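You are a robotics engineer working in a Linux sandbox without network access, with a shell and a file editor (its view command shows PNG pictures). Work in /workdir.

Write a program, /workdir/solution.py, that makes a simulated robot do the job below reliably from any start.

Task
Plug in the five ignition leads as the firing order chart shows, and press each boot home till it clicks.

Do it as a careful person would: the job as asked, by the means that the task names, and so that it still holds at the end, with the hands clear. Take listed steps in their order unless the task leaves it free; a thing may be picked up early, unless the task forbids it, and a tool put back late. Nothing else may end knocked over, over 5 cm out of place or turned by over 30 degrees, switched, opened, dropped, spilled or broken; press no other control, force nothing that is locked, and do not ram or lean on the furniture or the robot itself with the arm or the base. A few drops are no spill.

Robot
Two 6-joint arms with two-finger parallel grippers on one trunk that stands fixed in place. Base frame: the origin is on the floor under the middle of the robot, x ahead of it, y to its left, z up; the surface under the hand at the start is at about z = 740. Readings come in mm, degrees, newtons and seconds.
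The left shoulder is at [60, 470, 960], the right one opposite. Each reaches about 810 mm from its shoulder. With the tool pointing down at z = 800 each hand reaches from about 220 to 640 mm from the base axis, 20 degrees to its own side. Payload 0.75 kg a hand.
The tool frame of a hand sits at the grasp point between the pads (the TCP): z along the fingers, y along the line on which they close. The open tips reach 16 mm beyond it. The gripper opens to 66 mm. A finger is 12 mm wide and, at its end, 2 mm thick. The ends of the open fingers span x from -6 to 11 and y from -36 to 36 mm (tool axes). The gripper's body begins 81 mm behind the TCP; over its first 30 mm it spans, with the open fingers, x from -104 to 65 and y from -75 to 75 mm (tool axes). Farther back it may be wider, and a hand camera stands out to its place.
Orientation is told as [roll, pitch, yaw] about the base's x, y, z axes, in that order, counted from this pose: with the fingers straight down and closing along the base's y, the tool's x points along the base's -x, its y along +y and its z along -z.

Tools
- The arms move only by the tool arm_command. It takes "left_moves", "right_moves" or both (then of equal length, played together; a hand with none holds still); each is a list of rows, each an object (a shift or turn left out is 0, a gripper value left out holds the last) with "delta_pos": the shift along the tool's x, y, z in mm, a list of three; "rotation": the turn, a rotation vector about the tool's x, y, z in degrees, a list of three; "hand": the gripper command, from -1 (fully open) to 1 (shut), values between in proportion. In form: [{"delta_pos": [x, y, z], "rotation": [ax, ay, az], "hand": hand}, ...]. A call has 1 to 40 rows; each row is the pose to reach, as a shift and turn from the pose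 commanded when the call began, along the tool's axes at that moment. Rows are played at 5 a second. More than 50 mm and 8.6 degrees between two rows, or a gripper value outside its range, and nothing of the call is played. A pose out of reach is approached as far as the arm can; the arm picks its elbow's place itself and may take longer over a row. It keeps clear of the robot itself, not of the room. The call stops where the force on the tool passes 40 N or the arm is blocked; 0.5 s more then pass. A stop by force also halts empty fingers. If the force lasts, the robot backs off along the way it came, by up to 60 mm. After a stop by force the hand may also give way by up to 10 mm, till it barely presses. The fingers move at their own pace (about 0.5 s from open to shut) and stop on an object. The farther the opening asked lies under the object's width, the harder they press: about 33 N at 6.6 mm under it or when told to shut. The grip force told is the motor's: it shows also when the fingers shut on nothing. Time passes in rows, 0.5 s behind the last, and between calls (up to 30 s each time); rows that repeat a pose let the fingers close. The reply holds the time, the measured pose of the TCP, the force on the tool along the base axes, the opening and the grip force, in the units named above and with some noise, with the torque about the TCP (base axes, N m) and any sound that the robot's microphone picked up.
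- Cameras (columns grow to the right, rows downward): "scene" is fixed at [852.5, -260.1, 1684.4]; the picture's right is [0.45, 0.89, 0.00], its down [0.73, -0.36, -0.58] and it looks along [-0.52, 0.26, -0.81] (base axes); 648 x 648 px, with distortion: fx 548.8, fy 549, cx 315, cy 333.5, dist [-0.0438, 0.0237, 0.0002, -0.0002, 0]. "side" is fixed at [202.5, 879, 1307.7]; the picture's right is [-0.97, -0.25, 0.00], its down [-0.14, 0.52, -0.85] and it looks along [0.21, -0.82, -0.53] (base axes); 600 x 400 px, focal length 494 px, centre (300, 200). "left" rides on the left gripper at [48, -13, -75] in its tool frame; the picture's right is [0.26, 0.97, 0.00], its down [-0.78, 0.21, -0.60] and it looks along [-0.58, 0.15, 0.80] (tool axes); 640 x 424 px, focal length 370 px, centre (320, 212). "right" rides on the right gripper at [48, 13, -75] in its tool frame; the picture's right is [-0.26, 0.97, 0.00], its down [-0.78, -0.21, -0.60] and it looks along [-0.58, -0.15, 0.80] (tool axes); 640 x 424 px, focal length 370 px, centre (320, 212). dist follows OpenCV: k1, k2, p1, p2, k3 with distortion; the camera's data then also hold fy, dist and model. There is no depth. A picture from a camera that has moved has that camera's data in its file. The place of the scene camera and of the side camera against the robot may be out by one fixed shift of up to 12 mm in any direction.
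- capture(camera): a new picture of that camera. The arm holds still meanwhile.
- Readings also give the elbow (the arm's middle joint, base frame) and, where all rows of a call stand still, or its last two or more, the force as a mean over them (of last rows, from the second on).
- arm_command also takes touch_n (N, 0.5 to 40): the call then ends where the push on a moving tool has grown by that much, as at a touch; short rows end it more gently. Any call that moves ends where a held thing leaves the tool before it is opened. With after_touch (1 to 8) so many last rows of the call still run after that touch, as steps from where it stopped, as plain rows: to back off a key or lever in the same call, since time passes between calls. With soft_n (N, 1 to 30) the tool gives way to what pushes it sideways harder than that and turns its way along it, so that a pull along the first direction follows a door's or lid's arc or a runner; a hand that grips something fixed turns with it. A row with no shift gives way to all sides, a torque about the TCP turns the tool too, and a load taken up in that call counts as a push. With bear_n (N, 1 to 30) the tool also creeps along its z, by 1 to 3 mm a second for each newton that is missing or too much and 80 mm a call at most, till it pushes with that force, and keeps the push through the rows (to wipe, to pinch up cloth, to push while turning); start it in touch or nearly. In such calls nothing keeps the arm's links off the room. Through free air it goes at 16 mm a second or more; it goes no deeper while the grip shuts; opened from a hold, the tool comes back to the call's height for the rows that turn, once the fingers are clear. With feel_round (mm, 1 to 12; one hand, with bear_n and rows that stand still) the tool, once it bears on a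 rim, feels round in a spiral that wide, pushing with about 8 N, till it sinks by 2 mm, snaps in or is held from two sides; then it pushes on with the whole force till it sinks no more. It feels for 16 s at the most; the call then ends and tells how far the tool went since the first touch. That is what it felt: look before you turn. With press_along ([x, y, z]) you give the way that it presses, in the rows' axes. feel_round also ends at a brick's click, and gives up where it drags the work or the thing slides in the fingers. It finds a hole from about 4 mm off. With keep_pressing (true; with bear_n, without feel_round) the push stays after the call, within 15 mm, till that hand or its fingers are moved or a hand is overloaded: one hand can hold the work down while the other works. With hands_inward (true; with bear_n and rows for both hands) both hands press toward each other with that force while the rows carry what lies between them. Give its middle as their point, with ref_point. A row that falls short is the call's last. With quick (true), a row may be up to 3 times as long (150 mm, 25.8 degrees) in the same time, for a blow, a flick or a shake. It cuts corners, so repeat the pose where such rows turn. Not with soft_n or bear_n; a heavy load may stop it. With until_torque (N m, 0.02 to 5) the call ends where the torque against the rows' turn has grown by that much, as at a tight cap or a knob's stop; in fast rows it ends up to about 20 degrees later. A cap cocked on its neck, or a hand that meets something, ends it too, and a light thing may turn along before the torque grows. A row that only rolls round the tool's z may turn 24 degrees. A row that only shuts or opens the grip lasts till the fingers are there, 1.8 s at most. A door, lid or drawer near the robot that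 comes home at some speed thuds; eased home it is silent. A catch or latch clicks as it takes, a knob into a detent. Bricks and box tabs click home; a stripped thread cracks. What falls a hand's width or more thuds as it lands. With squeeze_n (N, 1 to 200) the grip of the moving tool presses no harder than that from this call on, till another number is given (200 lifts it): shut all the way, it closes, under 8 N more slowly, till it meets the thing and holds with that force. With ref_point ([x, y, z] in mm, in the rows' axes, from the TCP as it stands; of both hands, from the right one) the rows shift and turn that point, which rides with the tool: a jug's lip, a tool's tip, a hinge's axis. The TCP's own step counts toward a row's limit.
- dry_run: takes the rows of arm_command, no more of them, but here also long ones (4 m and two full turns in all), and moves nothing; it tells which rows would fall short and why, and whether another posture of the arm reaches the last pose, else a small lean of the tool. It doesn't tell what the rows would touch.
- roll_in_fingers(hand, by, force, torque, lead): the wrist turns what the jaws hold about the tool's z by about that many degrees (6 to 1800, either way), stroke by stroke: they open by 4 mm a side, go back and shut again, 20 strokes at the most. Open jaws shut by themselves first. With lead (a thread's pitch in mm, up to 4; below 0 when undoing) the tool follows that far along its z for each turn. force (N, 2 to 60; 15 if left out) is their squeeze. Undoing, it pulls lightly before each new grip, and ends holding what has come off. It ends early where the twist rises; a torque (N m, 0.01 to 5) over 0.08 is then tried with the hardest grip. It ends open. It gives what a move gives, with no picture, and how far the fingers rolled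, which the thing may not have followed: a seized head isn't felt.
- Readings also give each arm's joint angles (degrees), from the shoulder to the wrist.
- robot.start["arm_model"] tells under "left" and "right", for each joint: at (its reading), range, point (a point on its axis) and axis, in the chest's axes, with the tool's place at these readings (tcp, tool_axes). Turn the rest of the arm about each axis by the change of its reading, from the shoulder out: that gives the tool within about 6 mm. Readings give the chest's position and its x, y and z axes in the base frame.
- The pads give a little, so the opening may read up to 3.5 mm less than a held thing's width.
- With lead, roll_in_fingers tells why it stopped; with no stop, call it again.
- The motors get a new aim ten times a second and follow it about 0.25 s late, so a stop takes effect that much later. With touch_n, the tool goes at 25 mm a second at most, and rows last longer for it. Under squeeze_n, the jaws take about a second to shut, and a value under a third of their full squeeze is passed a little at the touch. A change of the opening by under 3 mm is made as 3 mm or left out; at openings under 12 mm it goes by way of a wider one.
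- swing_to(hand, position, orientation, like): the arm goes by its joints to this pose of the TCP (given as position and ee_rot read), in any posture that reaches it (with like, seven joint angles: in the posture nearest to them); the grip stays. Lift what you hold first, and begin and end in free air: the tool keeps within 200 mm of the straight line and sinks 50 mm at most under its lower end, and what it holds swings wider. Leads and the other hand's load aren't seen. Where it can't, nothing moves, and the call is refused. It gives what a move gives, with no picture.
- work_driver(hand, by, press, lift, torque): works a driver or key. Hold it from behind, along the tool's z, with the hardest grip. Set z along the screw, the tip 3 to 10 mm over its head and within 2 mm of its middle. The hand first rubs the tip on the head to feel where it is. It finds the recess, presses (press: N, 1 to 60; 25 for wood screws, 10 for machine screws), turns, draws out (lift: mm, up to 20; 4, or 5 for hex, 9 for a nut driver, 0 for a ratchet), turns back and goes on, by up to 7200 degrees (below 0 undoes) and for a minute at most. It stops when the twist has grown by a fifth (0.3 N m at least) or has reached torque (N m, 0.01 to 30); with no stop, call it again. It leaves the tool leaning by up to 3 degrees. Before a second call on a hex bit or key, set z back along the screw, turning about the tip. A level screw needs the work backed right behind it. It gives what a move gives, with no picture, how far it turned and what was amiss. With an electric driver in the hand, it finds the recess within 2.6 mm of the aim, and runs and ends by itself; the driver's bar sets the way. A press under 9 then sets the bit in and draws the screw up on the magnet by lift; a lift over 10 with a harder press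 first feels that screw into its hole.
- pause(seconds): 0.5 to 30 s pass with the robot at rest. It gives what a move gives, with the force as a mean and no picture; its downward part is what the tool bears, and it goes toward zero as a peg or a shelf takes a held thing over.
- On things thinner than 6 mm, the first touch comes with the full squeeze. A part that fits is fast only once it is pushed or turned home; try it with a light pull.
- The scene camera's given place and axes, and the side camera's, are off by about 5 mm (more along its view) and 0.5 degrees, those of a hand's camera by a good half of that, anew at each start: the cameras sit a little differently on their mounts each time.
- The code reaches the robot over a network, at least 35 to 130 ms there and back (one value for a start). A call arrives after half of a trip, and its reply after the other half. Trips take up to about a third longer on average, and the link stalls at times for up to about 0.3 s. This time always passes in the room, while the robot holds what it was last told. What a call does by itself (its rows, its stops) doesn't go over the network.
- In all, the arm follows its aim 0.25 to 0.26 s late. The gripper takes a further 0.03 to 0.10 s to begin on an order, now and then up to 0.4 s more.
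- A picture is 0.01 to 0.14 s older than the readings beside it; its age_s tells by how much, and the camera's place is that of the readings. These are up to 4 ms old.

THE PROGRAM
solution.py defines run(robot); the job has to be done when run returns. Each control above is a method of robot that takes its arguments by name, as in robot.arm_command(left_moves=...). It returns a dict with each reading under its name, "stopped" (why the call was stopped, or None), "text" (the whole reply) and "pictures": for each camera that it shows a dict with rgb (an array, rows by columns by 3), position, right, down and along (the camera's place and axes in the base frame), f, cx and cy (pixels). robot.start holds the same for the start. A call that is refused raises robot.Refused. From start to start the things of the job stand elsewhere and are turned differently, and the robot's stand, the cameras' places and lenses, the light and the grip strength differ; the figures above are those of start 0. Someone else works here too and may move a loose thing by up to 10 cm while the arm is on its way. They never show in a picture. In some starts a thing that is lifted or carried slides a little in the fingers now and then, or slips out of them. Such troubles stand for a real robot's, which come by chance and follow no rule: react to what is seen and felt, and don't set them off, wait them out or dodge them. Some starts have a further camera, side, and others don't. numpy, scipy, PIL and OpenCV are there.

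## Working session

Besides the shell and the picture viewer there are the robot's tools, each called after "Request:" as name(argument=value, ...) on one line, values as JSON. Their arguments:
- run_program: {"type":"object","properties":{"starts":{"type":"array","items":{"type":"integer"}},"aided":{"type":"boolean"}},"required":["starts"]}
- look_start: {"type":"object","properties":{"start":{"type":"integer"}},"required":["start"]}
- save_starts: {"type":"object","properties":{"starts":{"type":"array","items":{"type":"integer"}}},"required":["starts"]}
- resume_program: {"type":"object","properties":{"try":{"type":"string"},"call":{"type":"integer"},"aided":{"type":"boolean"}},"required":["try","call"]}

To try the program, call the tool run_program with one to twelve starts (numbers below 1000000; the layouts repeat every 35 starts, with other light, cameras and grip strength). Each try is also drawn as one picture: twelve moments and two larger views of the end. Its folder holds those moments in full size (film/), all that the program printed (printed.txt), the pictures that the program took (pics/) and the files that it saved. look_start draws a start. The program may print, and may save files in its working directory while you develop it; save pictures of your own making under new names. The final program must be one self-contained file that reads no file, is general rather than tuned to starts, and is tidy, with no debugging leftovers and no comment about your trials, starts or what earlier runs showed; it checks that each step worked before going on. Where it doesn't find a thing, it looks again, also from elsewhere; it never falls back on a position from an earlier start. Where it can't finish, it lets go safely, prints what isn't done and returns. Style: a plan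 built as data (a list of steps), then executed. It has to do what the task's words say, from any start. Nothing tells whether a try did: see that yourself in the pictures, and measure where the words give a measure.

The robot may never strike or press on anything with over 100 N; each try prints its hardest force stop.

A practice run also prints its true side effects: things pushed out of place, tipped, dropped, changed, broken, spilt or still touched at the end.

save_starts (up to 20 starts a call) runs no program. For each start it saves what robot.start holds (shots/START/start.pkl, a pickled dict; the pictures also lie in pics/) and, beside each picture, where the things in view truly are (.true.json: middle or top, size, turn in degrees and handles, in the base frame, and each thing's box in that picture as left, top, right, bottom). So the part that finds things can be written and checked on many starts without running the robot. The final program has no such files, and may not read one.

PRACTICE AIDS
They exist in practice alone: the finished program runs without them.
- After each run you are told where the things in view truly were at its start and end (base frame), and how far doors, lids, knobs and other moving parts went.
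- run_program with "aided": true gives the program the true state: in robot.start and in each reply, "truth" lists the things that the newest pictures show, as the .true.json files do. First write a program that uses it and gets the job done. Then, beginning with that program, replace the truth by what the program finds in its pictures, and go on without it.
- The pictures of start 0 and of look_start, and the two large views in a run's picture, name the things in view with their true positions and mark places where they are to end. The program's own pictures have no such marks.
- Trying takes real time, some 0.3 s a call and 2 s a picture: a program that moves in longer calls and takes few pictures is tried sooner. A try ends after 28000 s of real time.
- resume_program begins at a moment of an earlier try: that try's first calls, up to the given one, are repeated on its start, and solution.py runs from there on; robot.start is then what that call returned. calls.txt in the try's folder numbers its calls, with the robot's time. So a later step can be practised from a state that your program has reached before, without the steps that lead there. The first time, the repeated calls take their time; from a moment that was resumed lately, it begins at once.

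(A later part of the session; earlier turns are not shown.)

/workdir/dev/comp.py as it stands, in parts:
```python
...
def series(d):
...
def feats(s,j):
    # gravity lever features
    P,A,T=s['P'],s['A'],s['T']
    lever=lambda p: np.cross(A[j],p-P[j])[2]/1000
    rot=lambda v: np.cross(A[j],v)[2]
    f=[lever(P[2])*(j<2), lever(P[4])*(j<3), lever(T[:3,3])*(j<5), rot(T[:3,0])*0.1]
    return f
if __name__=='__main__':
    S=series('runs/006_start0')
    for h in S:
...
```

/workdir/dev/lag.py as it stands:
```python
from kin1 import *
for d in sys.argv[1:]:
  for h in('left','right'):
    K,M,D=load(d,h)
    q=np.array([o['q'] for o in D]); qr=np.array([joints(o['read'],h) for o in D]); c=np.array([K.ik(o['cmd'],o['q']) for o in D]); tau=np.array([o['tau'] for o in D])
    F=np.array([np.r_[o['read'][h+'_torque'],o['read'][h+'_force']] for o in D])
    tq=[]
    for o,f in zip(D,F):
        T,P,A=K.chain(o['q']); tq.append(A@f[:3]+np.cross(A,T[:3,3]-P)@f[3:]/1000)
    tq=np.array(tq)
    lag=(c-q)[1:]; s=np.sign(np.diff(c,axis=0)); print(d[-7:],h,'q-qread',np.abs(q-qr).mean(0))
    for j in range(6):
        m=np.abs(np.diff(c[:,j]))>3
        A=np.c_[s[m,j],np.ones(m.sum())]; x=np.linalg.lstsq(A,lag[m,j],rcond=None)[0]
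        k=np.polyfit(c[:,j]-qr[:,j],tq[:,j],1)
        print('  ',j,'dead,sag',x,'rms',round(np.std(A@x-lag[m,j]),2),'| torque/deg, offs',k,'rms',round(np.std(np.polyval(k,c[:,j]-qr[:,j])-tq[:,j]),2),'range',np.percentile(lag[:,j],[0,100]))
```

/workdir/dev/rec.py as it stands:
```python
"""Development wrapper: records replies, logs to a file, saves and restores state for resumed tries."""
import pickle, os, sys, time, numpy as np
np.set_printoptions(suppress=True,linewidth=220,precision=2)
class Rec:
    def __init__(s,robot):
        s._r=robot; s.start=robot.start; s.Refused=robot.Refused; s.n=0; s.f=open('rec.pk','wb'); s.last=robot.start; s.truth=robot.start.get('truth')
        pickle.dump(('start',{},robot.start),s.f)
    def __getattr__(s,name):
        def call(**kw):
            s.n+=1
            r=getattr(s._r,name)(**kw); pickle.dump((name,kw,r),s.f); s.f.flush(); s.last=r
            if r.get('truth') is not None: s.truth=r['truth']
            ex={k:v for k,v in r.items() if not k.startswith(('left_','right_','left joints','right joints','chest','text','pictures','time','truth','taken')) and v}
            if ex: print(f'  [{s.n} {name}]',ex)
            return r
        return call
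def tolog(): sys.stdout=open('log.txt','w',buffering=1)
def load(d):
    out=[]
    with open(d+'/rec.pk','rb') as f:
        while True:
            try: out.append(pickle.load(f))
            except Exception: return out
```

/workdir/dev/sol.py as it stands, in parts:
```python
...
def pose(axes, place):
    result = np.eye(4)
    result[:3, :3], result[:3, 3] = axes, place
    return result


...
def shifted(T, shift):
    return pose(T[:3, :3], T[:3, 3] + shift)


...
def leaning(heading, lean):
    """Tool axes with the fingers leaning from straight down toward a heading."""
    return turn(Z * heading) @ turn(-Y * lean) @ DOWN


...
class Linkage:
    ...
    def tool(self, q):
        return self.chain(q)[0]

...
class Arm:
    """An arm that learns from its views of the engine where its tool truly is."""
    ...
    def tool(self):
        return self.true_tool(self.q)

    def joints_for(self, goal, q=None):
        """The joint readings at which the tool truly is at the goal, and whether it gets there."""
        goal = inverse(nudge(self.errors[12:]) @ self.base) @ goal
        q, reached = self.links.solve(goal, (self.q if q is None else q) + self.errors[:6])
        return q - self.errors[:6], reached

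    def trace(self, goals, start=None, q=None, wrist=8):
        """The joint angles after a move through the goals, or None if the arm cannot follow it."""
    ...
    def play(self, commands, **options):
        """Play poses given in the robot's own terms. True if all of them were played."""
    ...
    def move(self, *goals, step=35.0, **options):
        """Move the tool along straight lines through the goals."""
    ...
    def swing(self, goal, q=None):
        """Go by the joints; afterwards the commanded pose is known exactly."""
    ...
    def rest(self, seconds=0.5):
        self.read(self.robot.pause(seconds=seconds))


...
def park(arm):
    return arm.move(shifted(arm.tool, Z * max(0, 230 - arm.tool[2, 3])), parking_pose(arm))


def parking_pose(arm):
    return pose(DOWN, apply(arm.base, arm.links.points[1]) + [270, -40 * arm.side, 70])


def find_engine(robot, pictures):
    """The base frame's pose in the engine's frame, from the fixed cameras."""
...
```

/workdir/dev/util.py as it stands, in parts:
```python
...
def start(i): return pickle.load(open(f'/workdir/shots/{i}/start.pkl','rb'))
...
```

```bash
cd /workdir; cat > dev/comp2.py <<'E'
from comp import *
S=series('runs/006_start0')
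for h in S:
    s=S[h][-36:-2]
    L=np.array([np.r_[x['lag'],1] for x in s]); W=np.array([np.r_[x['F'],x['M']] for x in s]); tau=np.array([x['tau'] for x in s])
    c=np.linalg.lstsq(L,W,rcond=None)[0]; print(h,'W vs lag\n',c.T,(W-L@c).std(0),W.std(0))
    c=np.linalg.lstsq(L,tau,rcond=None)[0]; print('tau vs lag\n',c.T,(tau-L@c).std(0),tau.std(0))
    x=s[5]; J=np.vstack([np.cross(x['A'],x['T'][:3,3]-x['P']).T/1000,x['A'].T]); print(np.linalg.inv(J.T))
    for x in s[:24]: print(x['lag'],x['F'],x['M'],x['tau'])
E
cd dev; sed -i "s#'runs/006#'/workdir/runs/006#" comp2.py comp.py; python3 comp2.py
```

```text
left W vs lag
 [[ 0.76 -2.66  4.77  5.12  2.33  2.24  1.26]
 [ 3.55  5.66 -7.62 -6.36 -1.98 -5.79  0.78]
 [-1.52  5.11  3.15  6.26  1.14  3.77  7.91]
 [-0.26  0.02 -0.04  0.15 -0.16  0.31 -0.  ]
 [ 0.03 -0.    0.06  0.22  0.08  0.15  0.09]
 [-0.13  0.01 -0.06 -0.46 -0.28 -0.19 -0.18]] [0.72 1.09 0.68 0.04 0.03 0.04] [2.54 5.15 2.98 0.09 0.05 0.07]
tau vs lag
 [[-1.35 -0.85  0.7   0.56 -0.03  1.26 -0.6 ]
 [ 0.69 -2.27 -2.15 -3.43 -0.88 -1.93 -4.05]
 [ 1.16  0.2  -3.83 -4.29 -1.36 -2.79 -2.61]
 [ 0.26 -0.08 -0.89 -1.31 -0.4  -0.81 -0.84]
 [ 0.4   1.03 -1.19 -1.15 -0.54 -0.93  0.2 ]
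 [ 0.11 -0.01 -0.   -0.38 -0.06 -0.33 -0.11]] [0.28 0.37 0.49 0.12 0.16 0.03] [0.83 1.48 1.82 0.41 0.83 0.05]
[[-2.1   1.22 -2.12  0.68 -1.19 -2.44]
 [-1.08 -2.35  4.1  -2.23 -1.5   2.03]
 [-0.   -1.92 -0.77  3.12  1.07 -3.98]
 [ 0.14  0.24 -0.57  0.93  0.84 -1.55]
 [-0.28 -0.12 -0.39  2.06 -0.3  -1.92]
 [ 0.23  0.3  -0.52  0.48  1.    0.31]]
[ 0.18 -0.41  0.12 -0.59 -0.37  0.64] [ 0.4 -1.7  3.9] [0.12 0.03 0.08] [ 0.34 -1.99 -1.74 -0.43 -0.12 -0.03]
[ 0.13 -0.41  0.1  -0.75 -0.12  0.73] [ 0.1 -1.8  4.6] [0.12 0.02 0.03] [ 0.54 -2.37 -1.97 -0.51 -0.18 -0.06]
[ 0.16 -0.39  0.13 -0.82 -0.03  0.83] [ 1.1 -1.3  3.8] [0.07 0.03 0.07] [-0.08 -1.99 -1.74 -0.45 -0.03  0.  ]
[ 0.14 -0.38  0.16 -0.9  -0.16  0.89] [ 0.4 -1.4  3.1] [0.15 0.03 0.07] [ 0.24 -1.55 -1.35 -0.36 -0.05 -0.06]
[ 0.15 -0.38  0.16 -0.9  -0.09  0.97] [ 0.6 -1.7  3.3] [0.11 0.03 0.04] [ 0.29 -1.71 -1.57 -0.4  -0.13 -0.05]
[ 0.17 -0.49  0.22 -0.9  -0.2   0.81] [ 1.  -1.9  2.8] [0.11 0.02 0.08] [ 0.16 -1.49 -1.51 -0.38 -0.11 -0.02]
[ 0.16 -0.51  0.3  -0.98 -0.17  0.97] [ 0.3 -2.1  3.5] [0.1  0.04 0.06] [ 0.53 -1.85 -1.7  -0.39 -0.2  -0.03]
[ 0.14 -0.86  0.16 -0.56 -0.02  0.23] [ 0.2 -0.6  1.2] [-0.09  0.   -0.05] [ 0.17 -0.75 -0.68 -0.14 -0.16  0.03]
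[ 0.15 -1.15 -0.09 -0.4   0.07 -0.02] [ 3.5 -1.9 -0.3] [-0.12 -0.02 -0.05] [-0.74 -0.17 -1.04 -0.3  -0.24  0.05]
[ 0.15 -1.43 -0.24 -0.47  0.14  0.17] [ 2.  -3.2 -4.4] [-0.11 -0.01 -0.02] [ 0.28  1.94  0.21  0.15 -0.65  0.06]
[ 0.16 -1.77 -0.35 -0.55  0.11  0.17] [ 1.6 -3.6 -5.7] [-0.13 -0.04 -0.02] [ 0.58  2.56  0.55  0.28 -0.78  0.07]
[ 0.14 -1.74 -0.48 -0.27  0.14 -0.13] [ 3.  -4.5 -4.8] [-0.1   0.01 -0.03] [ 0.33  2.06 -0.13  0.08 -0.85  0.05]
[ 0.18 -1.82 -0.6  -0.47  0.18  0.19] [ 1.2 -0.9 -6.8] [-0.13 -0.05 -0.02] [-0.17  3.3   1.74  0.5  -0.31  0.07]
[-0.2  -1.59 -0.95 -0.3  -0.02 -0.06] [-1.9  1.2 -5.7] [ 0.02 -0.08  0.07] [0.3  3.05 2.51 0.69 0.1  0.02]
[-0.33 -1.39 -1.07 -0.22 -0.12 -0.24] [-2.5  2.4 -4.9] [ 0.01 -0.06  0.1 ] [0.1  2.73 2.66 0.74 0.32 0.05]
[-0.32 -1.11 -1.05 -0.24  0.01 -0.22] [-2.9  4.9 -2.5] [-0.02 -0.07  0.1 ] [-0.59  1.59  2.55  0.62  0.81  0.07]
[-0.37 -0.93 -1.04 -0.28 -0.08 -0.18] [-2.7  4.5 -1.9] [ 0.02 -0.06  0.09] [-0.54  1.29  2.24  0.52  0.78  0.04]
[-0.03 -1.18 -0.57 -0.53  0.    0.3 ] [ 0.   0.6 -1.6] [-0.03  0.   -0.11] [-0.1   0.84  0.69  0.11 -0.01 -0.05]
[ 0.3  -1.38 -0.27 -0.52  0.14  0.41] [ 2.1 -3.2 -1.1] [-0.05  0.11 -0.11] [ 0.36  0.37 -0.77 -0.12 -0.65 -0.02]
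[ 0.29 -1.57 -0.1  -0.52  0.15  0.39] [ 4.4 -8.1 -1.8] [-0.06  0.09 -0.09] [ 1.07  0.4  -2.21 -0.39 -1.44 -0.  ]
[ 0.27 -1.77  0.18 -0.77  0.04  0.77] [ 5.7 -8.1 -3. ] [-0.03  0.06 -0.11] [ 0.53  0.99 -1.97 -0.44 -1.37 -0.04]
[ 0.11 -1.82  0.11 -0.77 -0.    0.81] [  5.1 -10.5  -2.2] [0.11 0.03 0.04] [ 1.44  0.57 -2.73 -0.54 -1.64 -0.05]
[-0.13 -1.9   0.13 -0.72 -0.09  0.64] [  3.6 -10.4  -2. ] [0.08 0.03 0.03] [ 2.02  0.47 -2.6  -0.44 -1.73 -0.03]
[-0.27 -1.8   0.07 -0.61 -0.05  0.53] [ 3.6 -9.3 -2.8] [0.11 0.01 0.04] [ 1.64  0.96 -2.02 -0.35 -1.49 -0.05]
right W vs lag
 [[ 3.98 -5.51 11.5  -2.14 11.56 -3.68  0.58]
 [ 0.16 -3.66  8.57 -2.69  7.35 -3.13  0.99]
 [-0.7   4.29  1.1  -0.21 -1.75 -0.44  5.11]
 [-0.   -0.01 -0.08 -0.09  0.06  0.03 -0.01]
 [ 0.08  0.02 -0.02 -0.2  -0.11 -0.27  0.07]
 [ 0.07  0.01 -0.02  0.01 -0.15 -0.02 -0.02]] [1.4  1.06 0.52 0.03 0.04 0.04] [6.25 4.5  2.49 0.07 0.07 0.05]
tau vs lag
 [[-1.4   0.8  -1.29 -0.6  -1.89 -0.05  0.3 ]
 [ 0.22 -1.94 -2.    0.23 -0.33  0.41 -3.09]
 [-0.56  0.3  -4.3   0.83 -3.26  1.21 -2.07]
 [-0.09  0.12  0.69 -0.46  0.41 -0.42  0.61]
 [-0.64  1.03 -2.41  0.32 -2.5   0.54 -0.22]
 [ 0.    0.01  0.   -0.15  0.04 -0.17  0.06]] [0.27 0.31 0.41 0.09 0.25 0.02] [0.81 1.45 2.   0.35 1.23 0.04]
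[[-1.12  2.71 -5.17 -1.77  2.38  1.74]
 [ 1.59  1.91 -3.64 -1.74  0.08  3.31]
 [-0.   -1.61 -0.63 -1.83  1.48  2.48]
 [-0.23 -0.06  0.61  1.96 -0.33 -1.8 ]
 [-0.16  0.36 -0.76 -0.25  1.1   0.95]
 [-0.18  0.34 -0.64 -0.    1.   -0.7 ]]
[ 0.07 -0.68 -0.51 -0.09  0.2   0.17] [ 0.95  0.31 -0.12] [ 0.03  0.   -0.02] [ 0.04  0.09 -0.21  0.06 -0.2   0.02]
[ 0.11 -0.5  -0.1   0.86 -0.01 -0.56] [2.  1.2 2.4] [-0.09  0.08  0.01] [-0.33 -1.53 -1.39  0.27 -0.41  0.04]
[ 0.08 -0.55  0.    0.68  0.09 -0.43] [2.6 1.8 3.2] [-0.04 -0.03 -0.05] [-0.38 -2.22 -2.03  0.4  -0.68  0.01]
[ 0.11 -0.59  0.09  0.48 -0.27 -0.23] [2.7 1.  3.4] [-0.06  0.08  0.04] [-0.69 -2.21 -1.9   0.34 -0.55  0.02]
[ 0.08 -0.48 -0.04  0.52 -0.18 -0.21] [2.8 1.9 2.5] [-0.07  0.09  0.04] [-0.34 -1.71 -1.72  0.35 -0.54  0.03]
[ 0.12 -0.54  0.04  0.41 -0.2  -0.2 ] [2.  1.7 3.1] [-0.07  0.09  0.03] [-0.09 -2.01 -1.73  0.4  -0.4   0.03]
[ 0.11 -0.49  0.    0.46 -0.17 -0.26] [2.7 2.1 3.7] [-0.1   0.06  0.06] [-0.19 -2.47 -2.18  0.44 -0.55 -0.01]
[ 0.11 -0.58  0.17  0.68 -0.31 -0.48] [2.3 2.2 3.7] [-0.1   0.11 -0.01] [-0.04 -2.41 -2.07  0.51 -0.48  0.07]
[ 0.08 -0.79 -0.13  0.24  0.08  0.02] [2.4 1.5 1.6] [ 0.05 -0.06 -0.11] [-0.49 -1.33 -1.45  0.32 -0.64  0.04]
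[ 0.07 -1.07 -0.27  0.09  0.11  0.35] [ 4.7  2.2 -0.2] [ 0.08 -0.08 -0.02] [-1.09 -0.5  -1.47  0.16 -1.01 -0.03]
[ 0.09 -1.33 -0.39  0.08 -0.01  0.43] [ 1.1  0.7 -1.1] [ 0.09 -0.08 -0.06] [-0.23  0.42 -0.09  0.01 -0.3  -0.  ]
[ 0.12 -1.61 -0.53 -0.06  0.02  0.63] [ 3.   2.1 -2.5] [ 0.05 -0.09 -0.03] [-0.41  1.04 -0.24 -0.06 -0.63 -0.03]
[ 0.11 -1.88 -0.66  0.06 -0.12  0.52] [ 0.7 -0.5 -3.3] [ 0.06 -0.1  -0.02] [-0.54  1.85  0.98 -0.36 -0.15 -0.05]
[ 0.1  -2.14 -0.7   0.09 -0.29  0.42] [-2.4 -2.4 -4.8] [ 0.07 -0.09 -0.03] [-0.04  3.12  2.54 -0.63  0.52 -0.03]
[-0.09 -1.67 -0.78  0.03 -0.24  0.46] [-5.7 -3.4 -3.2] [ 0.06 -0.04 -0.03] [ 0.95  2.52  2.92 -0.5   1.19 -0.  ]
[-0.3  -1.12 -0.97  0.31  0.01  0.1 ] [-7.3 -5.7  0.3] [ 0.07 -0.01  0.01] [ 0.67  0.64  2.38 -0.37  1.49 -0.01]
[-0.23 -0.68 -0.96  0.13 -0.04  0.38] [-11.4  -7.9   1.3] [ 0.05 -0.07  0.  ] [ 1.45  0.35  3.17 -0.45  2.24 -0.04]
[-0.22 -0.76 -0.84  0.21 -0.21  0.35] [-11.2  -7.4   1.3] [ 0.06 -0.1  -0.01] [ 1.55  0.29  2.99 -0.4   2.17 -0.06]
[-0.   -1.32  0.21  0.49 -0.46  0.03] [5.  3.4 0. ] [-0.08  0.01  0.1 ] [-0.55 -0.48 -1.56  0.15 -0.94 -0.07]
[ 0.13 -1.73  0.05  0.63 -0.23 -0.39] [11.   6.3 -2.4] [-0.09  0.07  0.03] [-1.92  0.38 -2.46  0.16 -2.08  0.02]
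[ 0.32 -2.21  0.26  0.65 -0.33 -0.46] [12.2  7.  -3.2] [-0.1   0.11  0.06] [-2.09  0.72 -2.57  0.16 -2.25  0.02]
[ 0.28 -2.26  0.2   0.72 -0.32 -0.51] [11.6  7.5 -4.1] [-0.1   0.1   0.07] [-1.63  1.26 -2.24  0.14 -2.11  0.01]
[ 0.26 -1.88 -0.52  0.39 -0.26  0.03] [ 2.2  1.1 -2.7] [0.02 0.04 0.09] [-0.38  1.42  0.31 -0.18 -0.28 -0.04]
[ 0.28 -1.56 -1.07  0.28 -0.27  0.23] [-4.5 -4.3 -2.8] [0.07 0.   0.07] [ 0.15  2.27  2.68 -0.59  1.06 -0.05]
```

```bash
cd /workdir/dev; cat > comp2.py <<'E'
from comp import *
S=series('/workdir/runs/006_start0')
for h in S:
    s=S[h]
    for x in s:
        x['tau']=np.r_[np.cross(x['A'],x['T'][:3,3]-x['P'])[:3]@x['F']/1000, x['A'][3:]@x['M']]
    for j in range(6):
        X_=np.array([[x['tau'][j]]+feats(x,j) for x in s]); y=np.array([x['lag'][j] for x in s])
        c=np.linalg.lstsq(X_,y,rcond=1e-4)[0]
        print(j,c.round(3),'res',(y-X_@c).std().round(3),'std',y.std().round(2),'tau',np.percentile(X_[:,0],[2,10,90,98]))
    for x in s[:19]+s[-36:-12]: print(x['name'][:5],x['q'].round(0),x['lag'],x['tau'])
E
python3 comp2.py
```

```text
0 [-0.06  0.    0.    0.    0.  ] res 0.217 std 0.22 tau [-1.37 -1.    0.72  1.68]
1 [-0.24 -8.34 -2.2   7.37  8.49] res 0.362 std 0.52 tau [-2.11 -1.64  1.91  3.04]
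2 [-0.23 -0.    2.18 -0.94 -3.08] res 0.218 std 0.57 tau [-2.67 -2.2   2.99  4.11]
3 [-1.45  0.    0.    6.1   1.45] res 0.195 std 0.38 tau [-0.09 -0.06  0.04  0.08]
4 [-1.05  0.    0.    1.56  0.81] res 0.155 std 0.18 tau [-0.14 -0.11  0.09  0.13]
5 [ -3.68   0.     0.     0.   -32.37] res 0.28 std 0.42 tau [-0.1  -0.06  0.09  0.11]
swing [  9. -15. 113.  -0.  84.   9.] [-0.37 -1.04  0.09  0.11 -0.28 -0.54] [ 0.13 -0.07 -2.48  0.04  0.08  0.08]
pause [  9. -15. 113.  -0.  84.   9.] [-0.26 -0.92 -0.12  0.11 -0.19 -0.34] [ 0.3  -0.09 -1.75  0.06  0.05  0.08]
pause [  9. -15. 113.  -0.  83.   9.] [-0.23 -0.86 -0.21  0.12 -0.16 -0.31] [ 0.24  0.01 -1.29  0.01  0.07  0.05]
pause [  9. -15. 113.  -0.  83.   9.] [-0.22 -0.83 -0.27  0.12 -0.14 -0.3 ] [ 0.19  0.05 -1.05  0.02  0.05  0.08]
pause [  9. -15. 113.  -0.  83.   9.] [-0.2  -0.81 -0.3   0.12 -0.12 -0.28] [ 0.2   0.03 -0.93  0.03  0.04  0.06]
pause [  9. -15. 113.  -0.  83.   9.] [-0.19 -0.77 -0.34  0.12 -0.12 -0.27] [ 0.1   0.01 -0.68  0.02  0.03  0.07]
pause [  9. -15. 113.  -0.  83.   9.] [-0.17 -0.76 -0.34  0.12 -0.12 -0.25] [ 0.13  0.09 -0.72  0.    0.01  0.07]
arm_c [48. 19. 78. -0. 80.  4.] [ 0.11 -0.19 -1.44 -0.17 -0.06 -0.53] [0.06 1.09 3.48 0.11 0.07 0.12]
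pause [48. 19. 78. -0. 80.  4.] [ 0.09 -0.22 -1.39 -0.06  0.12 -0.37] [0.04 1.09 3.41 0.07 0.03 0.09]
arm_c [ 42.  30.  69.   2.  81. -62.] [-0.21 -0.41 -1.2   0.04  0.05 -0.28] [ 0.84  0.99  3.48 -0.08 -0.02  0.1 ]
pause [ 42.  30.  68.   2.  81. -62.] [-0.16 -0.44 -1.16 -0.05  0.08 -0.22] [0.4  0.71 2.66 0.01 0.08 0.07]
arm_c [  21.   18.  109.   48.   52. -104.] [-0.2  -1.48  0.06  0.76  0.09 -0.35] [-1.12  0.63 -2.17 -0.01  0.08  0.06]
pause [  21.   18.  109.   48.   52. -103.] [-0.22 -1.43  0.02  0.63  0.1  -0.46] [-1.    0.38 -2.51 -0.06  0.06  0.02]
arm_c [ 50.  12. 115.  -7.  26.   6.] [ 0.14 -0.37 -1.12 -0.15  0.15  0.2 ] [-0.56  0.57  2.95 -0.01 -0.1  -0.02]
pause [ 50.  12. 115.  -7.  26.   6.] [ 0.15 -0.4  -1.06  0.05  0.1   0.04] [-0.66  0.23  2.49 -0.01 -0.06 -0.02]
arm_c [55. 40. 54. -7. 87. 76.] [-0.24 -0.35 -1.43 -0.03  0.33  0.47] [-0.63  1.64  4.18 -0.01 -0.08 -0.1 ]
pause [55. 41. 54. -7. 87. 76.] [-0.25 -0.62 -1.02  0.01 -0.02  0.28] [-0.33  1.79  4.23  0.01 -0.08 -0.13]
arm_c [ 48.  55.  28.   1. 109.  15.] [-0.23 -0.01 -2.04  0.1   0.82 -0.28] [-0.06  0.27  1.22 -0.08  0.03  0.1 ]
pause [ 48.  55.  28.   1. 109.  15.] [-0.2  -0.31 -1.52  0.05  0.4  -0.26] [ 0.29  1.66  3.03 -0.02 -0.11  0.09]
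arm_c [ 63.  23. 100. -64.  39.  90.] [ 0.18 -0.41  0.12 -0.59 -0.37  0.64] [ 0.42 -2.11 -1.86  0.02  0.13 -0.03]
arm_c [ 63.  24. 100. -64.  39.  90.] [ 0.13 -0.41  0.1  -0.75 -0.12  0.73] [ 0.57 -2.48 -2.09 -0.01  0.09 -0.06]
arm_c [ 63.  24. 100. -65.  39.  91.] [ 0.16 -0.39  0.13 -0.82 -0.03  0.83] [-0.01 -2.07 -1.82  0.04  0.09  0.  ]
arm_c [ 63.  24. 101. -65.  39.  91.] [ 0.14 -0.38  0.16 -0.9  -0.16  0.89] [ 0.31 -1.7  -1.5   0.01  0.14 -0.06]
arm_c [ 63.  25. 101. -66.  38.  92.] [ 0.15 -0.38  0.16 -0.9  -0.09  0.97] [ 0.33 -1.83 -1.68  0.    0.09 -0.05]
arm_c [ 63.  25. 101. -66.  38.  93.] [ 0.17 -0.49  0.22 -0.9  -0.2   0.81] [ 0.24 -1.59 -1.62  0.02  0.12 -0.02]
arm_c [ 63.  25. 101. -67.  38.  93.] [ 0.16 -0.51  0.3  -0.98 -0.17  0.97] [ 0.59 -1.96 -1.81  0.03  0.09 -0.03]
arm_c [ 63.  25. 101. -67.  38.  93.] [ 0.14 -0.86  0.16 -0.56 -0.02  0.23] [ 0.12 -0.67 -0.6   0.   -0.09  0.03]
arm_c [ 63.  25. 101. -66.  38.  93.] [ 0.15 -1.15 -0.09 -0.4   0.07 -0.02] [-0.79 -0.06 -0.92  0.   -0.1   0.05]
arm_c [ 63.  25. 101. -66.  38.  92.] [ 0.15 -1.43 -0.24 -0.47  0.14  0.17] [ 0.26  2.04  0.31  0.02 -0.08  0.06]
arm_c [ 63.  25. 101. -65.  39.  91.] [ 0.16 -1.77 -0.35 -0.55  0.11  0.17] [ 0.56  2.69  0.69  0.01 -0.08  0.07]
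arm_c [ 63.  25. 101. -65.  39.  91.] [ 0.14 -1.74 -0.48 -0.27  0.14 -0.13] [ 0.3   2.15 -0.05  0.03 -0.09  0.05]
arm_c [ 63.  25. 101. -64.  39.  90.] [ 0.18 -1.82 -0.6  -0.47  0.18  0.19] [-0.19  3.44  1.88  0.   -0.08  0.07]
arm_c [ 63.  25. 101. -64.  39.  90.] [-0.2  -1.59 -0.95 -0.3  -0.02 -0.06] [ 0.37  3.07  2.53 -0.02  0.08  0.02]
arm_c [ 62.  25. 101. -64.  39.  89.] [-0.33 -1.39 -1.07 -0.22 -0.12 -0.24] [0.2  2.75 2.68 0.01 0.1  0.05]
arm_c [ 62.  25. 100. -64.  38.  89.] [-0.32 -1.11 -1.05 -0.24  0.01 -0.22] [-0.49  1.64  2.6   0.01  0.08  0.07]
arm_c [ 62.  25. 100. -64.  38.  89.] [-0.37 -0.93 -1.04 -0.28 -0.08 -0.18] [-0.45  1.3   2.25 -0.    0.09  0.04]
arm_c [ 62.  25. 100. -64.  38.  88.] [-0.03 -1.18 -0.57 -0.53  0.    0.3 ] [-0.21  0.87  0.71 -0.05 -0.1  -0.05]
arm_c [ 62.  25. 100. -64.  39.  89.] [ 0.3  -1.38 -0.27 -0.52  0.14  0.41] [ 0.25  0.36 -0.78  0.04 -0.14 -0.02]
arm_c [ 62.  25. 100. -64.  39.  89.] [ 0.29 -1.57 -0.1  -0.52  0.15  0.39] [ 0.98  0.41 -2.2   0.04 -0.13 -0.  ]
arm_c [ 63.  25. 100. -64.  39.  89.] [ 0.27 -1.77  0.18 -0.77  0.04  0.77] [ 0.42  0.99 -1.98 -0.01 -0.11 -0.04]
arm_c [ 63.  24. 101. -64.  39.  90.] [ 0.11 -1.82  0.11 -0.77 -0.    0.81] [ 1.48  0.45 -2.84  0.    0.09 -0.05]
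arm_c [ 63.  24. 102. -65.  39.  90.] [-0.13 -1.9   0.13 -0.72 -0.09  0.64] [ 2.05  0.39 -2.69  0.01  0.06 -0.03]
arm_c [ 63.  24. 102. -65.  38.  90.] [-0.27 -1.8   0.07 -0.61 -0.05  0.53] [ 1.68  0.86 -2.12 -0.01  0.09 -0.05]
0 [-0.05  0.    0.    0.    0.  ] res 0.167 std 0.17 tau [-1.93 -1.07  0.54  1.41]
1 [-0.22 -6.27 -4.23  8.55  4.83] res 0.444 std 0.6 tau [-2.54 -1.84  1.8   2.56]
2 [-0.2  -0.    6.63 -3.2   4.86] res 0.251 std 0.54 tau [-2.71 -2.49  3.23  4.05]
3 [-2.56  0.    0.    4.57  0.18] res 0.19 std 0.3 tau [-0.1  -0.06  0.05  0.07]
4 [-0.65  0.    0.    5.44  1.61] res 0.206 std 0.27 tau [-0.12 -0.09  0.09  0.13]
5 [ -4.3   0.    0.    0.  -27.9] res 0.252 std 0.34 tau [-0.08 -0.05  0.1   0.12]
swing [  8. -15. 113.  -0.  83.   9.] [-0.12 -1.01  0.09  0.06  0.01 -0.26] [ 0.24 -0.1  -2.37 -0.07 -0.06  0.1 ]
arm_c [52. 27. 66. -1. 84.  8.] [ 0.2  -0.19 -1.74 -0.01  0.21 -0.25] [-0.04  1.52  3.95  0.07 -0.05  0.09]
pause [52. 27. 66. -1. 84.  8.] [ 0.19 -0.23 -1.65  0.    0.26 -0.26] [-0.    1.42  3.87  0.05  0.03  0.12]
arm_c [ 46.  36.  58.  -1.  86. -52.] [-0.21 -0.58 -0.94 -0.   -0.05 -0.5 ] [ 0.35  1.44  4.16 -0.02 -0.07  0.09]
pause [ 46.  36.  58.  -1.  86. -53.] [-0.18 -0.7  -0.71  0.01 -0.3  -0.38] [ 0.29  1.71  4.07 -0.05 -0.08  0.07]
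arm_c [ 27.  19. 108.  46.  48. -95.] [-0.21 -1.65  0.18  0.83 -0.17 -0.33] [-1.21  0.76 -2.38 -0.04  0.04  0.05]
pause [ 27.  19. 108.  46.  48. -95.] [-0.21 -1.56 -0.04  0.32 -0.03 -0.15] [-1.01  0.27 -2.71 -0.05  0.06  0.01]
arm_c [ 55.  16. 108. -13.  29.  18.] [ 0.09 -0.27 -1.15 -0.49  0.08  0.49] [-0.3   0.67  3.2  -0.04 -0.06 -0.04]
pause [ 55.  16. 108. -14.  29.  18.] [ 0.08 -0.36 -0.99  0.23 -0.2   0.04] [-0.67  0.38  2.91 -0.01 -0.05 -0.05]
arm_c [ 58.  56.  25. -10. 101.  83.] [-0.13 -0.05 -2.12 -0.1   0.69  0.34] [-0.98  2.07  3.63 -0.04  0.01 -0.05]
pause [ 58.  56.  25. -10. 101.  83.] [-0.13  0.02 -1.3  -0.2   0.75  0.17] [ 0.06 -1.86 -1.14 -0.04 -0.02 -0.11]
arm_c [ 53.  61.  15.  -3. 111.  25.] [-0.23 -0.58 -0.44  0.28  0.18 -0.45] [-0.1  -0.75 -0.05 -0.09  0.04  0.1 ]
pause [ 53.  61.  15.  -4. 111.  25.] [-0.26 -0.22 -1.23  0.34  0.71 -0.3 ] [ 0.54 -1.47 -0.88 -0.1   0.06  0.13]
arm_c [ 10. -15. 114.  -5.  83.  11.] [-0.24 -1.03  0.05 -0.05  0.25 -0.15] [ 0.16  0.14 -2.18  0.06 -0.08  0.08]
pause [ 10. -15. 114.  -5.  83.  11.] [-0.13 -0.92 -0.15  0.04  0.24 -0.05] [ 0.38 -0.04 -1.68 -0.09 -0.08  0.07]
pause [ 10. -15. 114.  -5.  83.  11.] [-0.09 -0.92 -0.22  0.02  0.21 -0.  ] [ 0.28 -0.05 -1.39  0.01 -0.07  0.11]
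pause [ 10. -15. 114.  -5.  83.  11.] [-0.08 -0.84 -0.29  0.02  0.2   0.01] [ 0.26 -0.04 -1.19 -0.02 -0.06  0.1 ]
pause [ 10. -15. 114.  -5.  84.  11.] [-0.05 -0.87 -0.29  0.    0.13  0.04] [ 0.24  0.07 -0.71  0.01 -0.06  0.06]
pause [ 10. -15. 114.  -5.  84.  11.] [-0.04 -0.83 -0.32  0.    0.13  0.05] [ 0.12  0.17 -0.53 -0.03 -0.07  0.09]
pause [  9. -15. 114.  -5.  83.  11.] [ 0.07 -0.68 -0.51 -0.09  0.2   0.17] [ 0.06  0.09 -0.21  0.03 -0.    0.02]
arm_c [ 35.  41.  73.  47.  43. -75.] [ 0.11 -0.5  -0.1   0.86 -0.01 -0.56] [-0.34 -1.65 -1.51 -0.03  0.08  0.04]
arm_c [ 35.  41.  74.  47.  43. -76.] [ 0.08 -0.55  0.    0.68  0.09 -0.43] [-0.33 -2.22 -2.03 -0.02 -0.05  0.01]
arm_c [ 35.  42.  74.  48.  43. -77.] [ 0.11 -0.59  0.09  0.48 -0.27 -0.23] [-0.73 -2.31 -2.   -0.02  0.09  0.02]
arm_c [ 35.  42.  74.  48.  43. -77.] [ 0.08 -0.48 -0.04  0.52 -0.18 -0.21] [-0.38 -1.82 -1.84 -0.02  0.1   0.03]
arm_c [ 35.  42.  74.  49.  43. -78.] [ 0.12 -0.54  0.04  0.41 -0.2  -0.2 ] [-0.12 -2.13 -1.85 -0.02  0.09  0.03]
arm_c [ 35.  42.  74.  49.  42. -78.] [ 0.11 -0.49  0.    0.46 -0.17 -0.26] [-0.25 -2.58 -2.29 -0.07  0.09 -0.01]
arm_c [ 35.  43.  74.  49.  42. -78.] [ 0.11 -0.58  0.17  0.68 -0.31 -0.48] [-0.03 -2.56 -2.21 -0.01  0.08  0.07]
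arm_c [ 35.  43.  74.  49.  42. -78.] [ 0.08 -0.79 -0.13  0.24  0.08  0.02] [-0.38 -1.25 -1.37  0.06 -0.12  0.04]
arm_c [ 35.  43.  74.  49.  42. -78.] [ 0.07 -1.07 -0.27  0.09  0.11  0.35] [-1.07 -0.39 -1.36  0.03 -0.08 -0.03]
arm_c [ 35.  43.  74.  49.  43. -78.] [ 0.09 -1.33 -0.39  0.08 -0.01  0.43] [-0.17  0.53  0.03  0.05 -0.11 -0.  ]
arm_c [ 35.  43.  74.  48.  43. -77.] [ 0.12 -1.61 -0.53 -0.06  0.02  0.63] [-0.38  1.14 -0.14  0.   -0.09 -0.03]
arm_c [ 35.  43.  74.  48.  43. -77.] [ 0.11 -1.88 -0.66  0.06 -0.12  0.52] [-0.52  1.96  1.1   0.   -0.09 -0.05]
arm_c [ 35.  43.  74.  47.  44. -76.] [ 0.1  -2.14 -0.7   0.09 -0.29  0.42] [-0.01  3.23  2.65  0.02 -0.09 -0.03]
arm_c [ 35.  43.  73.  47.  44. -76.] [-0.09 -1.67 -0.78  0.03 -0.24  0.46] [ 0.98  2.58  2.99  0.04 -0.06 -0.  ]
arm_c [ 35.  43.  72.  47.  44. -75.] [-0.3  -1.12 -0.97  0.31  0.01  0.1 ] [ 0.66  0.68  2.43  0.04 -0.01 -0.01]
arm_c [ 35.  43.  72.  46.  45. -75.] [-0.23 -0.68 -0.96  0.13 -0.04  0.38] [ 1.45  0.44  3.26  0.   -0.06 -0.04]
arm_c [ 35.  43.  70.  46.  45. -75.] [-0.22 -0.76 -0.84  0.21 -0.21  0.35] [ 1.56  0.4   3.11 -0.   -0.09 -0.06]
arm_c [ 35.  43.  70.  46.  45. -75.] [-0.   -1.32  0.21  0.49 -0.46  0.03] [-0.65 -0.54 -1.61 -0.1   0.09 -0.07]
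arm_c [ 35.  43.  71.  46.  44. -75.] [ 0.13 -1.73  0.05  0.63 -0.23 -0.39] [-1.95  0.27 -2.57 -0.04  0.08  0.02]
arm_c [ 35.  43.  72.  47.  44. -75.] [ 0.32 -2.21  0.26  0.65 -0.33 -0.46] [-2.15  0.57 -2.72 -0.04  0.13  0.02]
arm_c [ 35.  43.  73.  47.  44. -75.] [ 0.28 -2.26  0.2   0.72 -0.32 -0.51] [-1.7   1.12 -2.38 -0.05  0.13  0.01]
arm_c [ 35.  43.  73.  47.  44. -75.] [ 0.26 -1.88 -0.52  0.39 -0.26  0.03] [-0.47  1.39  0.29 -0.    0.09 -0.04]
arm_c [ 36.  43.  73.  47.  44. -75.] [ 0.28 -1.56 -1.07  0.28 -0.27  0.23] [ 0.08  2.31  2.72  0.02  0.04 -0.05]
```

```bash
cd /workdir/dev; sed -n 1,40p kin1.py; python3 lag.py /workdir/runs/005_start1 /workdir/runs/005_start5 /workdir/runs/005_start20 2>&1 | cut -c1-150
```

```text
from lib import *
import sys
from scipy.optimize import least_squares
np.set_printoptions(suppress=True,linewidth=200,precision=2)
def mount(h):
    g=1 if h=='left' else -1
    z=unit([-.5768,.1528*g,.8025]); x=unit([.256*g,.9667,0]); return pose(np.c_[x,np.cross(z,x),z],[48.2,-12.7*g,-74.7])
def grav(K,q):
    T,P,A=K.chain(q); 
    # masses: upper arm, forearm, lower forearm, wrist, hand
    C=[(P[1]*.3+P[2]*.7,.8,1),((P[2]+P[3])/2,.32,2),((P[3]+P[4])/2,.41,3),((P[4]+P[5])/2,.12,4),(T[:3,3]+T[:3,:3]@[-12,0,-100],.62,5)]
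    return np.array([sum(np.cross(c-P[j],[0,0,-9.81e-3*m])@A[j] for c,m,l in C if l>=j) for j in range(6)])
def load(d,h):
    O,st=pickle.load(open(d+'/info.pk','rb')); K=Kin(st,h); D=[o for o in pickle.load(open(d+'/fit.pk','rb')) if o['h']==h]; M=mount(h)
    for o in D:
        o['q']=K.ik(o['Cr']@inv(M),joints(o['read'],h)); o['tau']=grav(K,o['q'])
    return K,M,D
if __name__=='__main__':
  for d in sys.argv[1:]:
    for h in('left','right'):
        K,M,D=load(d,h)
        for name in('off','flex','play'):
            def dq(x,o):
                v=x[:6].copy()
                if name!='off': v+=x[18:24]*o['tau']
                if name=='play': v+=x[24:30]*np.tanh(o['tau']/.02)
                return v
            def f(x):
                B=pose(rv(x[6:9]),x[9:12]); Mm=M@pose(rv(x[12:15]),x[15:18]); r=[]
                for o in D:
                    C=B@K.fk(o['q']+dq(x,o))@Mm; E=inv(o['Ct'])@C
                    r+=[logr(E[:3,:3])*3,E[:3,3]]
                return np.r_[np.concatenate(r),x[:6]/2,x[6:9]*10,x[9:12]/6,x[12:15]/.3,x[15:18]/2,x[18:]/2]
            s=least_squares(f,np.zeros(30),loss='soft_l1',max_nfev=15); r=s.fun[:len(D)*6].reshape(-1,6)/[3,3,3,1,1,1]
            print(d[-7:],h,name,'rms',r.std(0),'off',s.x[:6],'flex',s.x[18:24],'play',s.x[24:])
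        print('    base',s.x[6:12],'mount',s.x[12:18])
_start1 left q-qread [0.05 0.07 0.09 0.09 0.07 0.09]
   0 dead,sag [ 0.09 -0.03] rms 0.11 | torque/deg, offs [-1.01 -0.18] rms 0.75 range [-0.41  0.33]
   1 dead,sag [ 0.45 -0.46] rms 0.56 | torque/deg, offs [0.83 0.98] rms 0.72 range [-2.12  0.61]
   2 dead,sag [0.12 0.27] rms 0.89 | torque/deg, offs [-1.59  1.21] rms 2.94 range [-0.92  4.38]
   3 dead,sag [0.02 0.08] rms 0.2 | torque/deg, offs [0.19 0.01] rms 0.19 range [-0.3   0.53]
   4 dead,sag [-0.05 -0.3 ] rms 0.52 | torque/deg, offs [0.37 0.75] rms 2.52 range [-2.43  0.4 ]
   5 dead,sag [ 0.24 -0.04] rms 0.22 | torque/deg, offs [-0.16  0.01] rms 0.05 range [-0.88  0.6 ]
_start1 right q-qread [0.03 0.08 0.14 0.05 0.06 0.05]
   0 dead,sag [ 0.12 -0.05] rms 0.11 | torque/deg, offs [-0.51  0.01] rms 0.49 range [-0.41  0.33]
   1 dead,sag [ 0.5  -0.41] rms 0.37 | torque/deg, offs [0.8 0.6] rms 0.95 range [-1.64  0.55]
   2 dead,sag [0.34 0.29] rms 0.42 | torque/deg, offs [-4.43  0.56] rms 1.91 range [-0.85  1.56]
   3 dead,sag [0.01 0.2 ] rms 0.27 | torque/deg, offs [ 0.22 -0.05] rms 0.16 range [-0.41  0.78]
   4 dead,sag [ 0.01 -0.14] rms 0.3 | torque/deg, offs [3.36 0.61] rms 2.3 range [-0.91  0.45]
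   5 dead,sag [0.31 0.03] rms 0.22 | torque/deg, offs [-0.18  0.  ] rms 0.05 range [-0.83  0.74]
_start5 left q-qread [0.04 0.05 0.09 0.03 0.04 0.03]
   0 dead,sag [ 0.3  -0.04] rms 0.09 | torque/deg, offs [-0.85  0.01] rms 0.53 range [-0.54  0.49]
   1 dead,sag [ 0.42 -0.62] rms 0.61 | torque/deg, offs [0.65 0.79] rms 0.56 range [-2.58  0.4 ]
   2 dead,sag [0.19 0.35] rms 0.61 | torque/deg, offs [-2.71  1.2 ] rms 2.4 range [-0.7   2.48]
   3 dead,sag [-0.01 -0.11] rms 0.13 | torque/deg, offs [-0.07  0.01] rms 0.2 range [-0.75  0.17]
   4 dead,sag [-0.04 -0.29] rms 0.27 | torque/deg, offs [1.96 0.59] rms 2.11 range [-1.04  0.13]
   5 dead,sag [0.27 0.02] rms 0.2 | torque/deg, offs [-0.22  0.  ] rms 0.05 range [-0.58  0.89]
Traceback (most recent call last):
  File "/workdir/dev/lag.py", line 5, in <module>
    q=np.array([o['q'] for o in D]); qr=np.array([joints(o['read'],h) for o in D]); c=np.array([K.ik(o['cmd'],o['q']) for o in D]); tau=np.array([o['t
                                                                                      ~~~~~~~~^^^^^^^^^^^^^^^^^^^^^^^^^^^^^^^^^^^^
ValueError: setting an array element with a sequence. The requested array has an inhomogeneous shape after 1 dimensions. The detected shape was (54,) 
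```

```bash
cd /workdir; cat > solution.py <<'E'
import sys; sys.path.insert(0,'/workdir/dev')
from sol import *
import rec,pickle
def run(robot):
    rec.tolog(); robot=rec.Rec(robot); rng=np.random.default_rng(0)
    base=find_engine(robot,robot.start['pictures']); print(base[:3,3])
    arms=[Arm(robot,h,base) for h in('left','right')]
    for a in arms[::-1]: a.swing(parking_pose(a))
    D=[]
    for a in arms:
        for hd,lean,p in ((-15,48,(0,0,230)),(-90,48,(110,0,230)),(0,-40,(-100,300,110)),(20,-40,(50,250,110)),(-30,-40,(-50,420,110)),(-90,-40,(-150,100,110)),(0,0,(-100,250,200))):
            G=pose(leaning(hd*a.side,lean),np.array(p)*[1,a.side,1]-[0,60*(a.side<0),0])
            if a.trace([G],wrist=-90) is None: print('skip',hd,lean,p); continue
            a.move(shifted(G,Z*(260-G[2,3])),G); q=a.joints_for(G)[0]; qc=q
            for k in range(6):
                s=rng.choice([-1,1],6) if k%2==0 else -s
                qn=qc+s*3
                a.play([a.links.tool(qc+(qn-qc)*t) for t in (.25,.5,.75,.9,1)]); qc=qn
                l0=qc-a.q; D.append(dict(h=a.name,q=a.q,lag=l0,s=s,F=a.force))
                if k>3: a.rest(2); D[-1]['rest']=qc-a.q
                print(a.name,a.q.round(0),s,l0,qc-a.q)
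            a.move(shifted(G,Z*(260-G[2,3])))
        park(a)
    pickle.dump((D,[a.links for a in arms]),open('D.pk','wb'))
E
```

```text
(no output)
```

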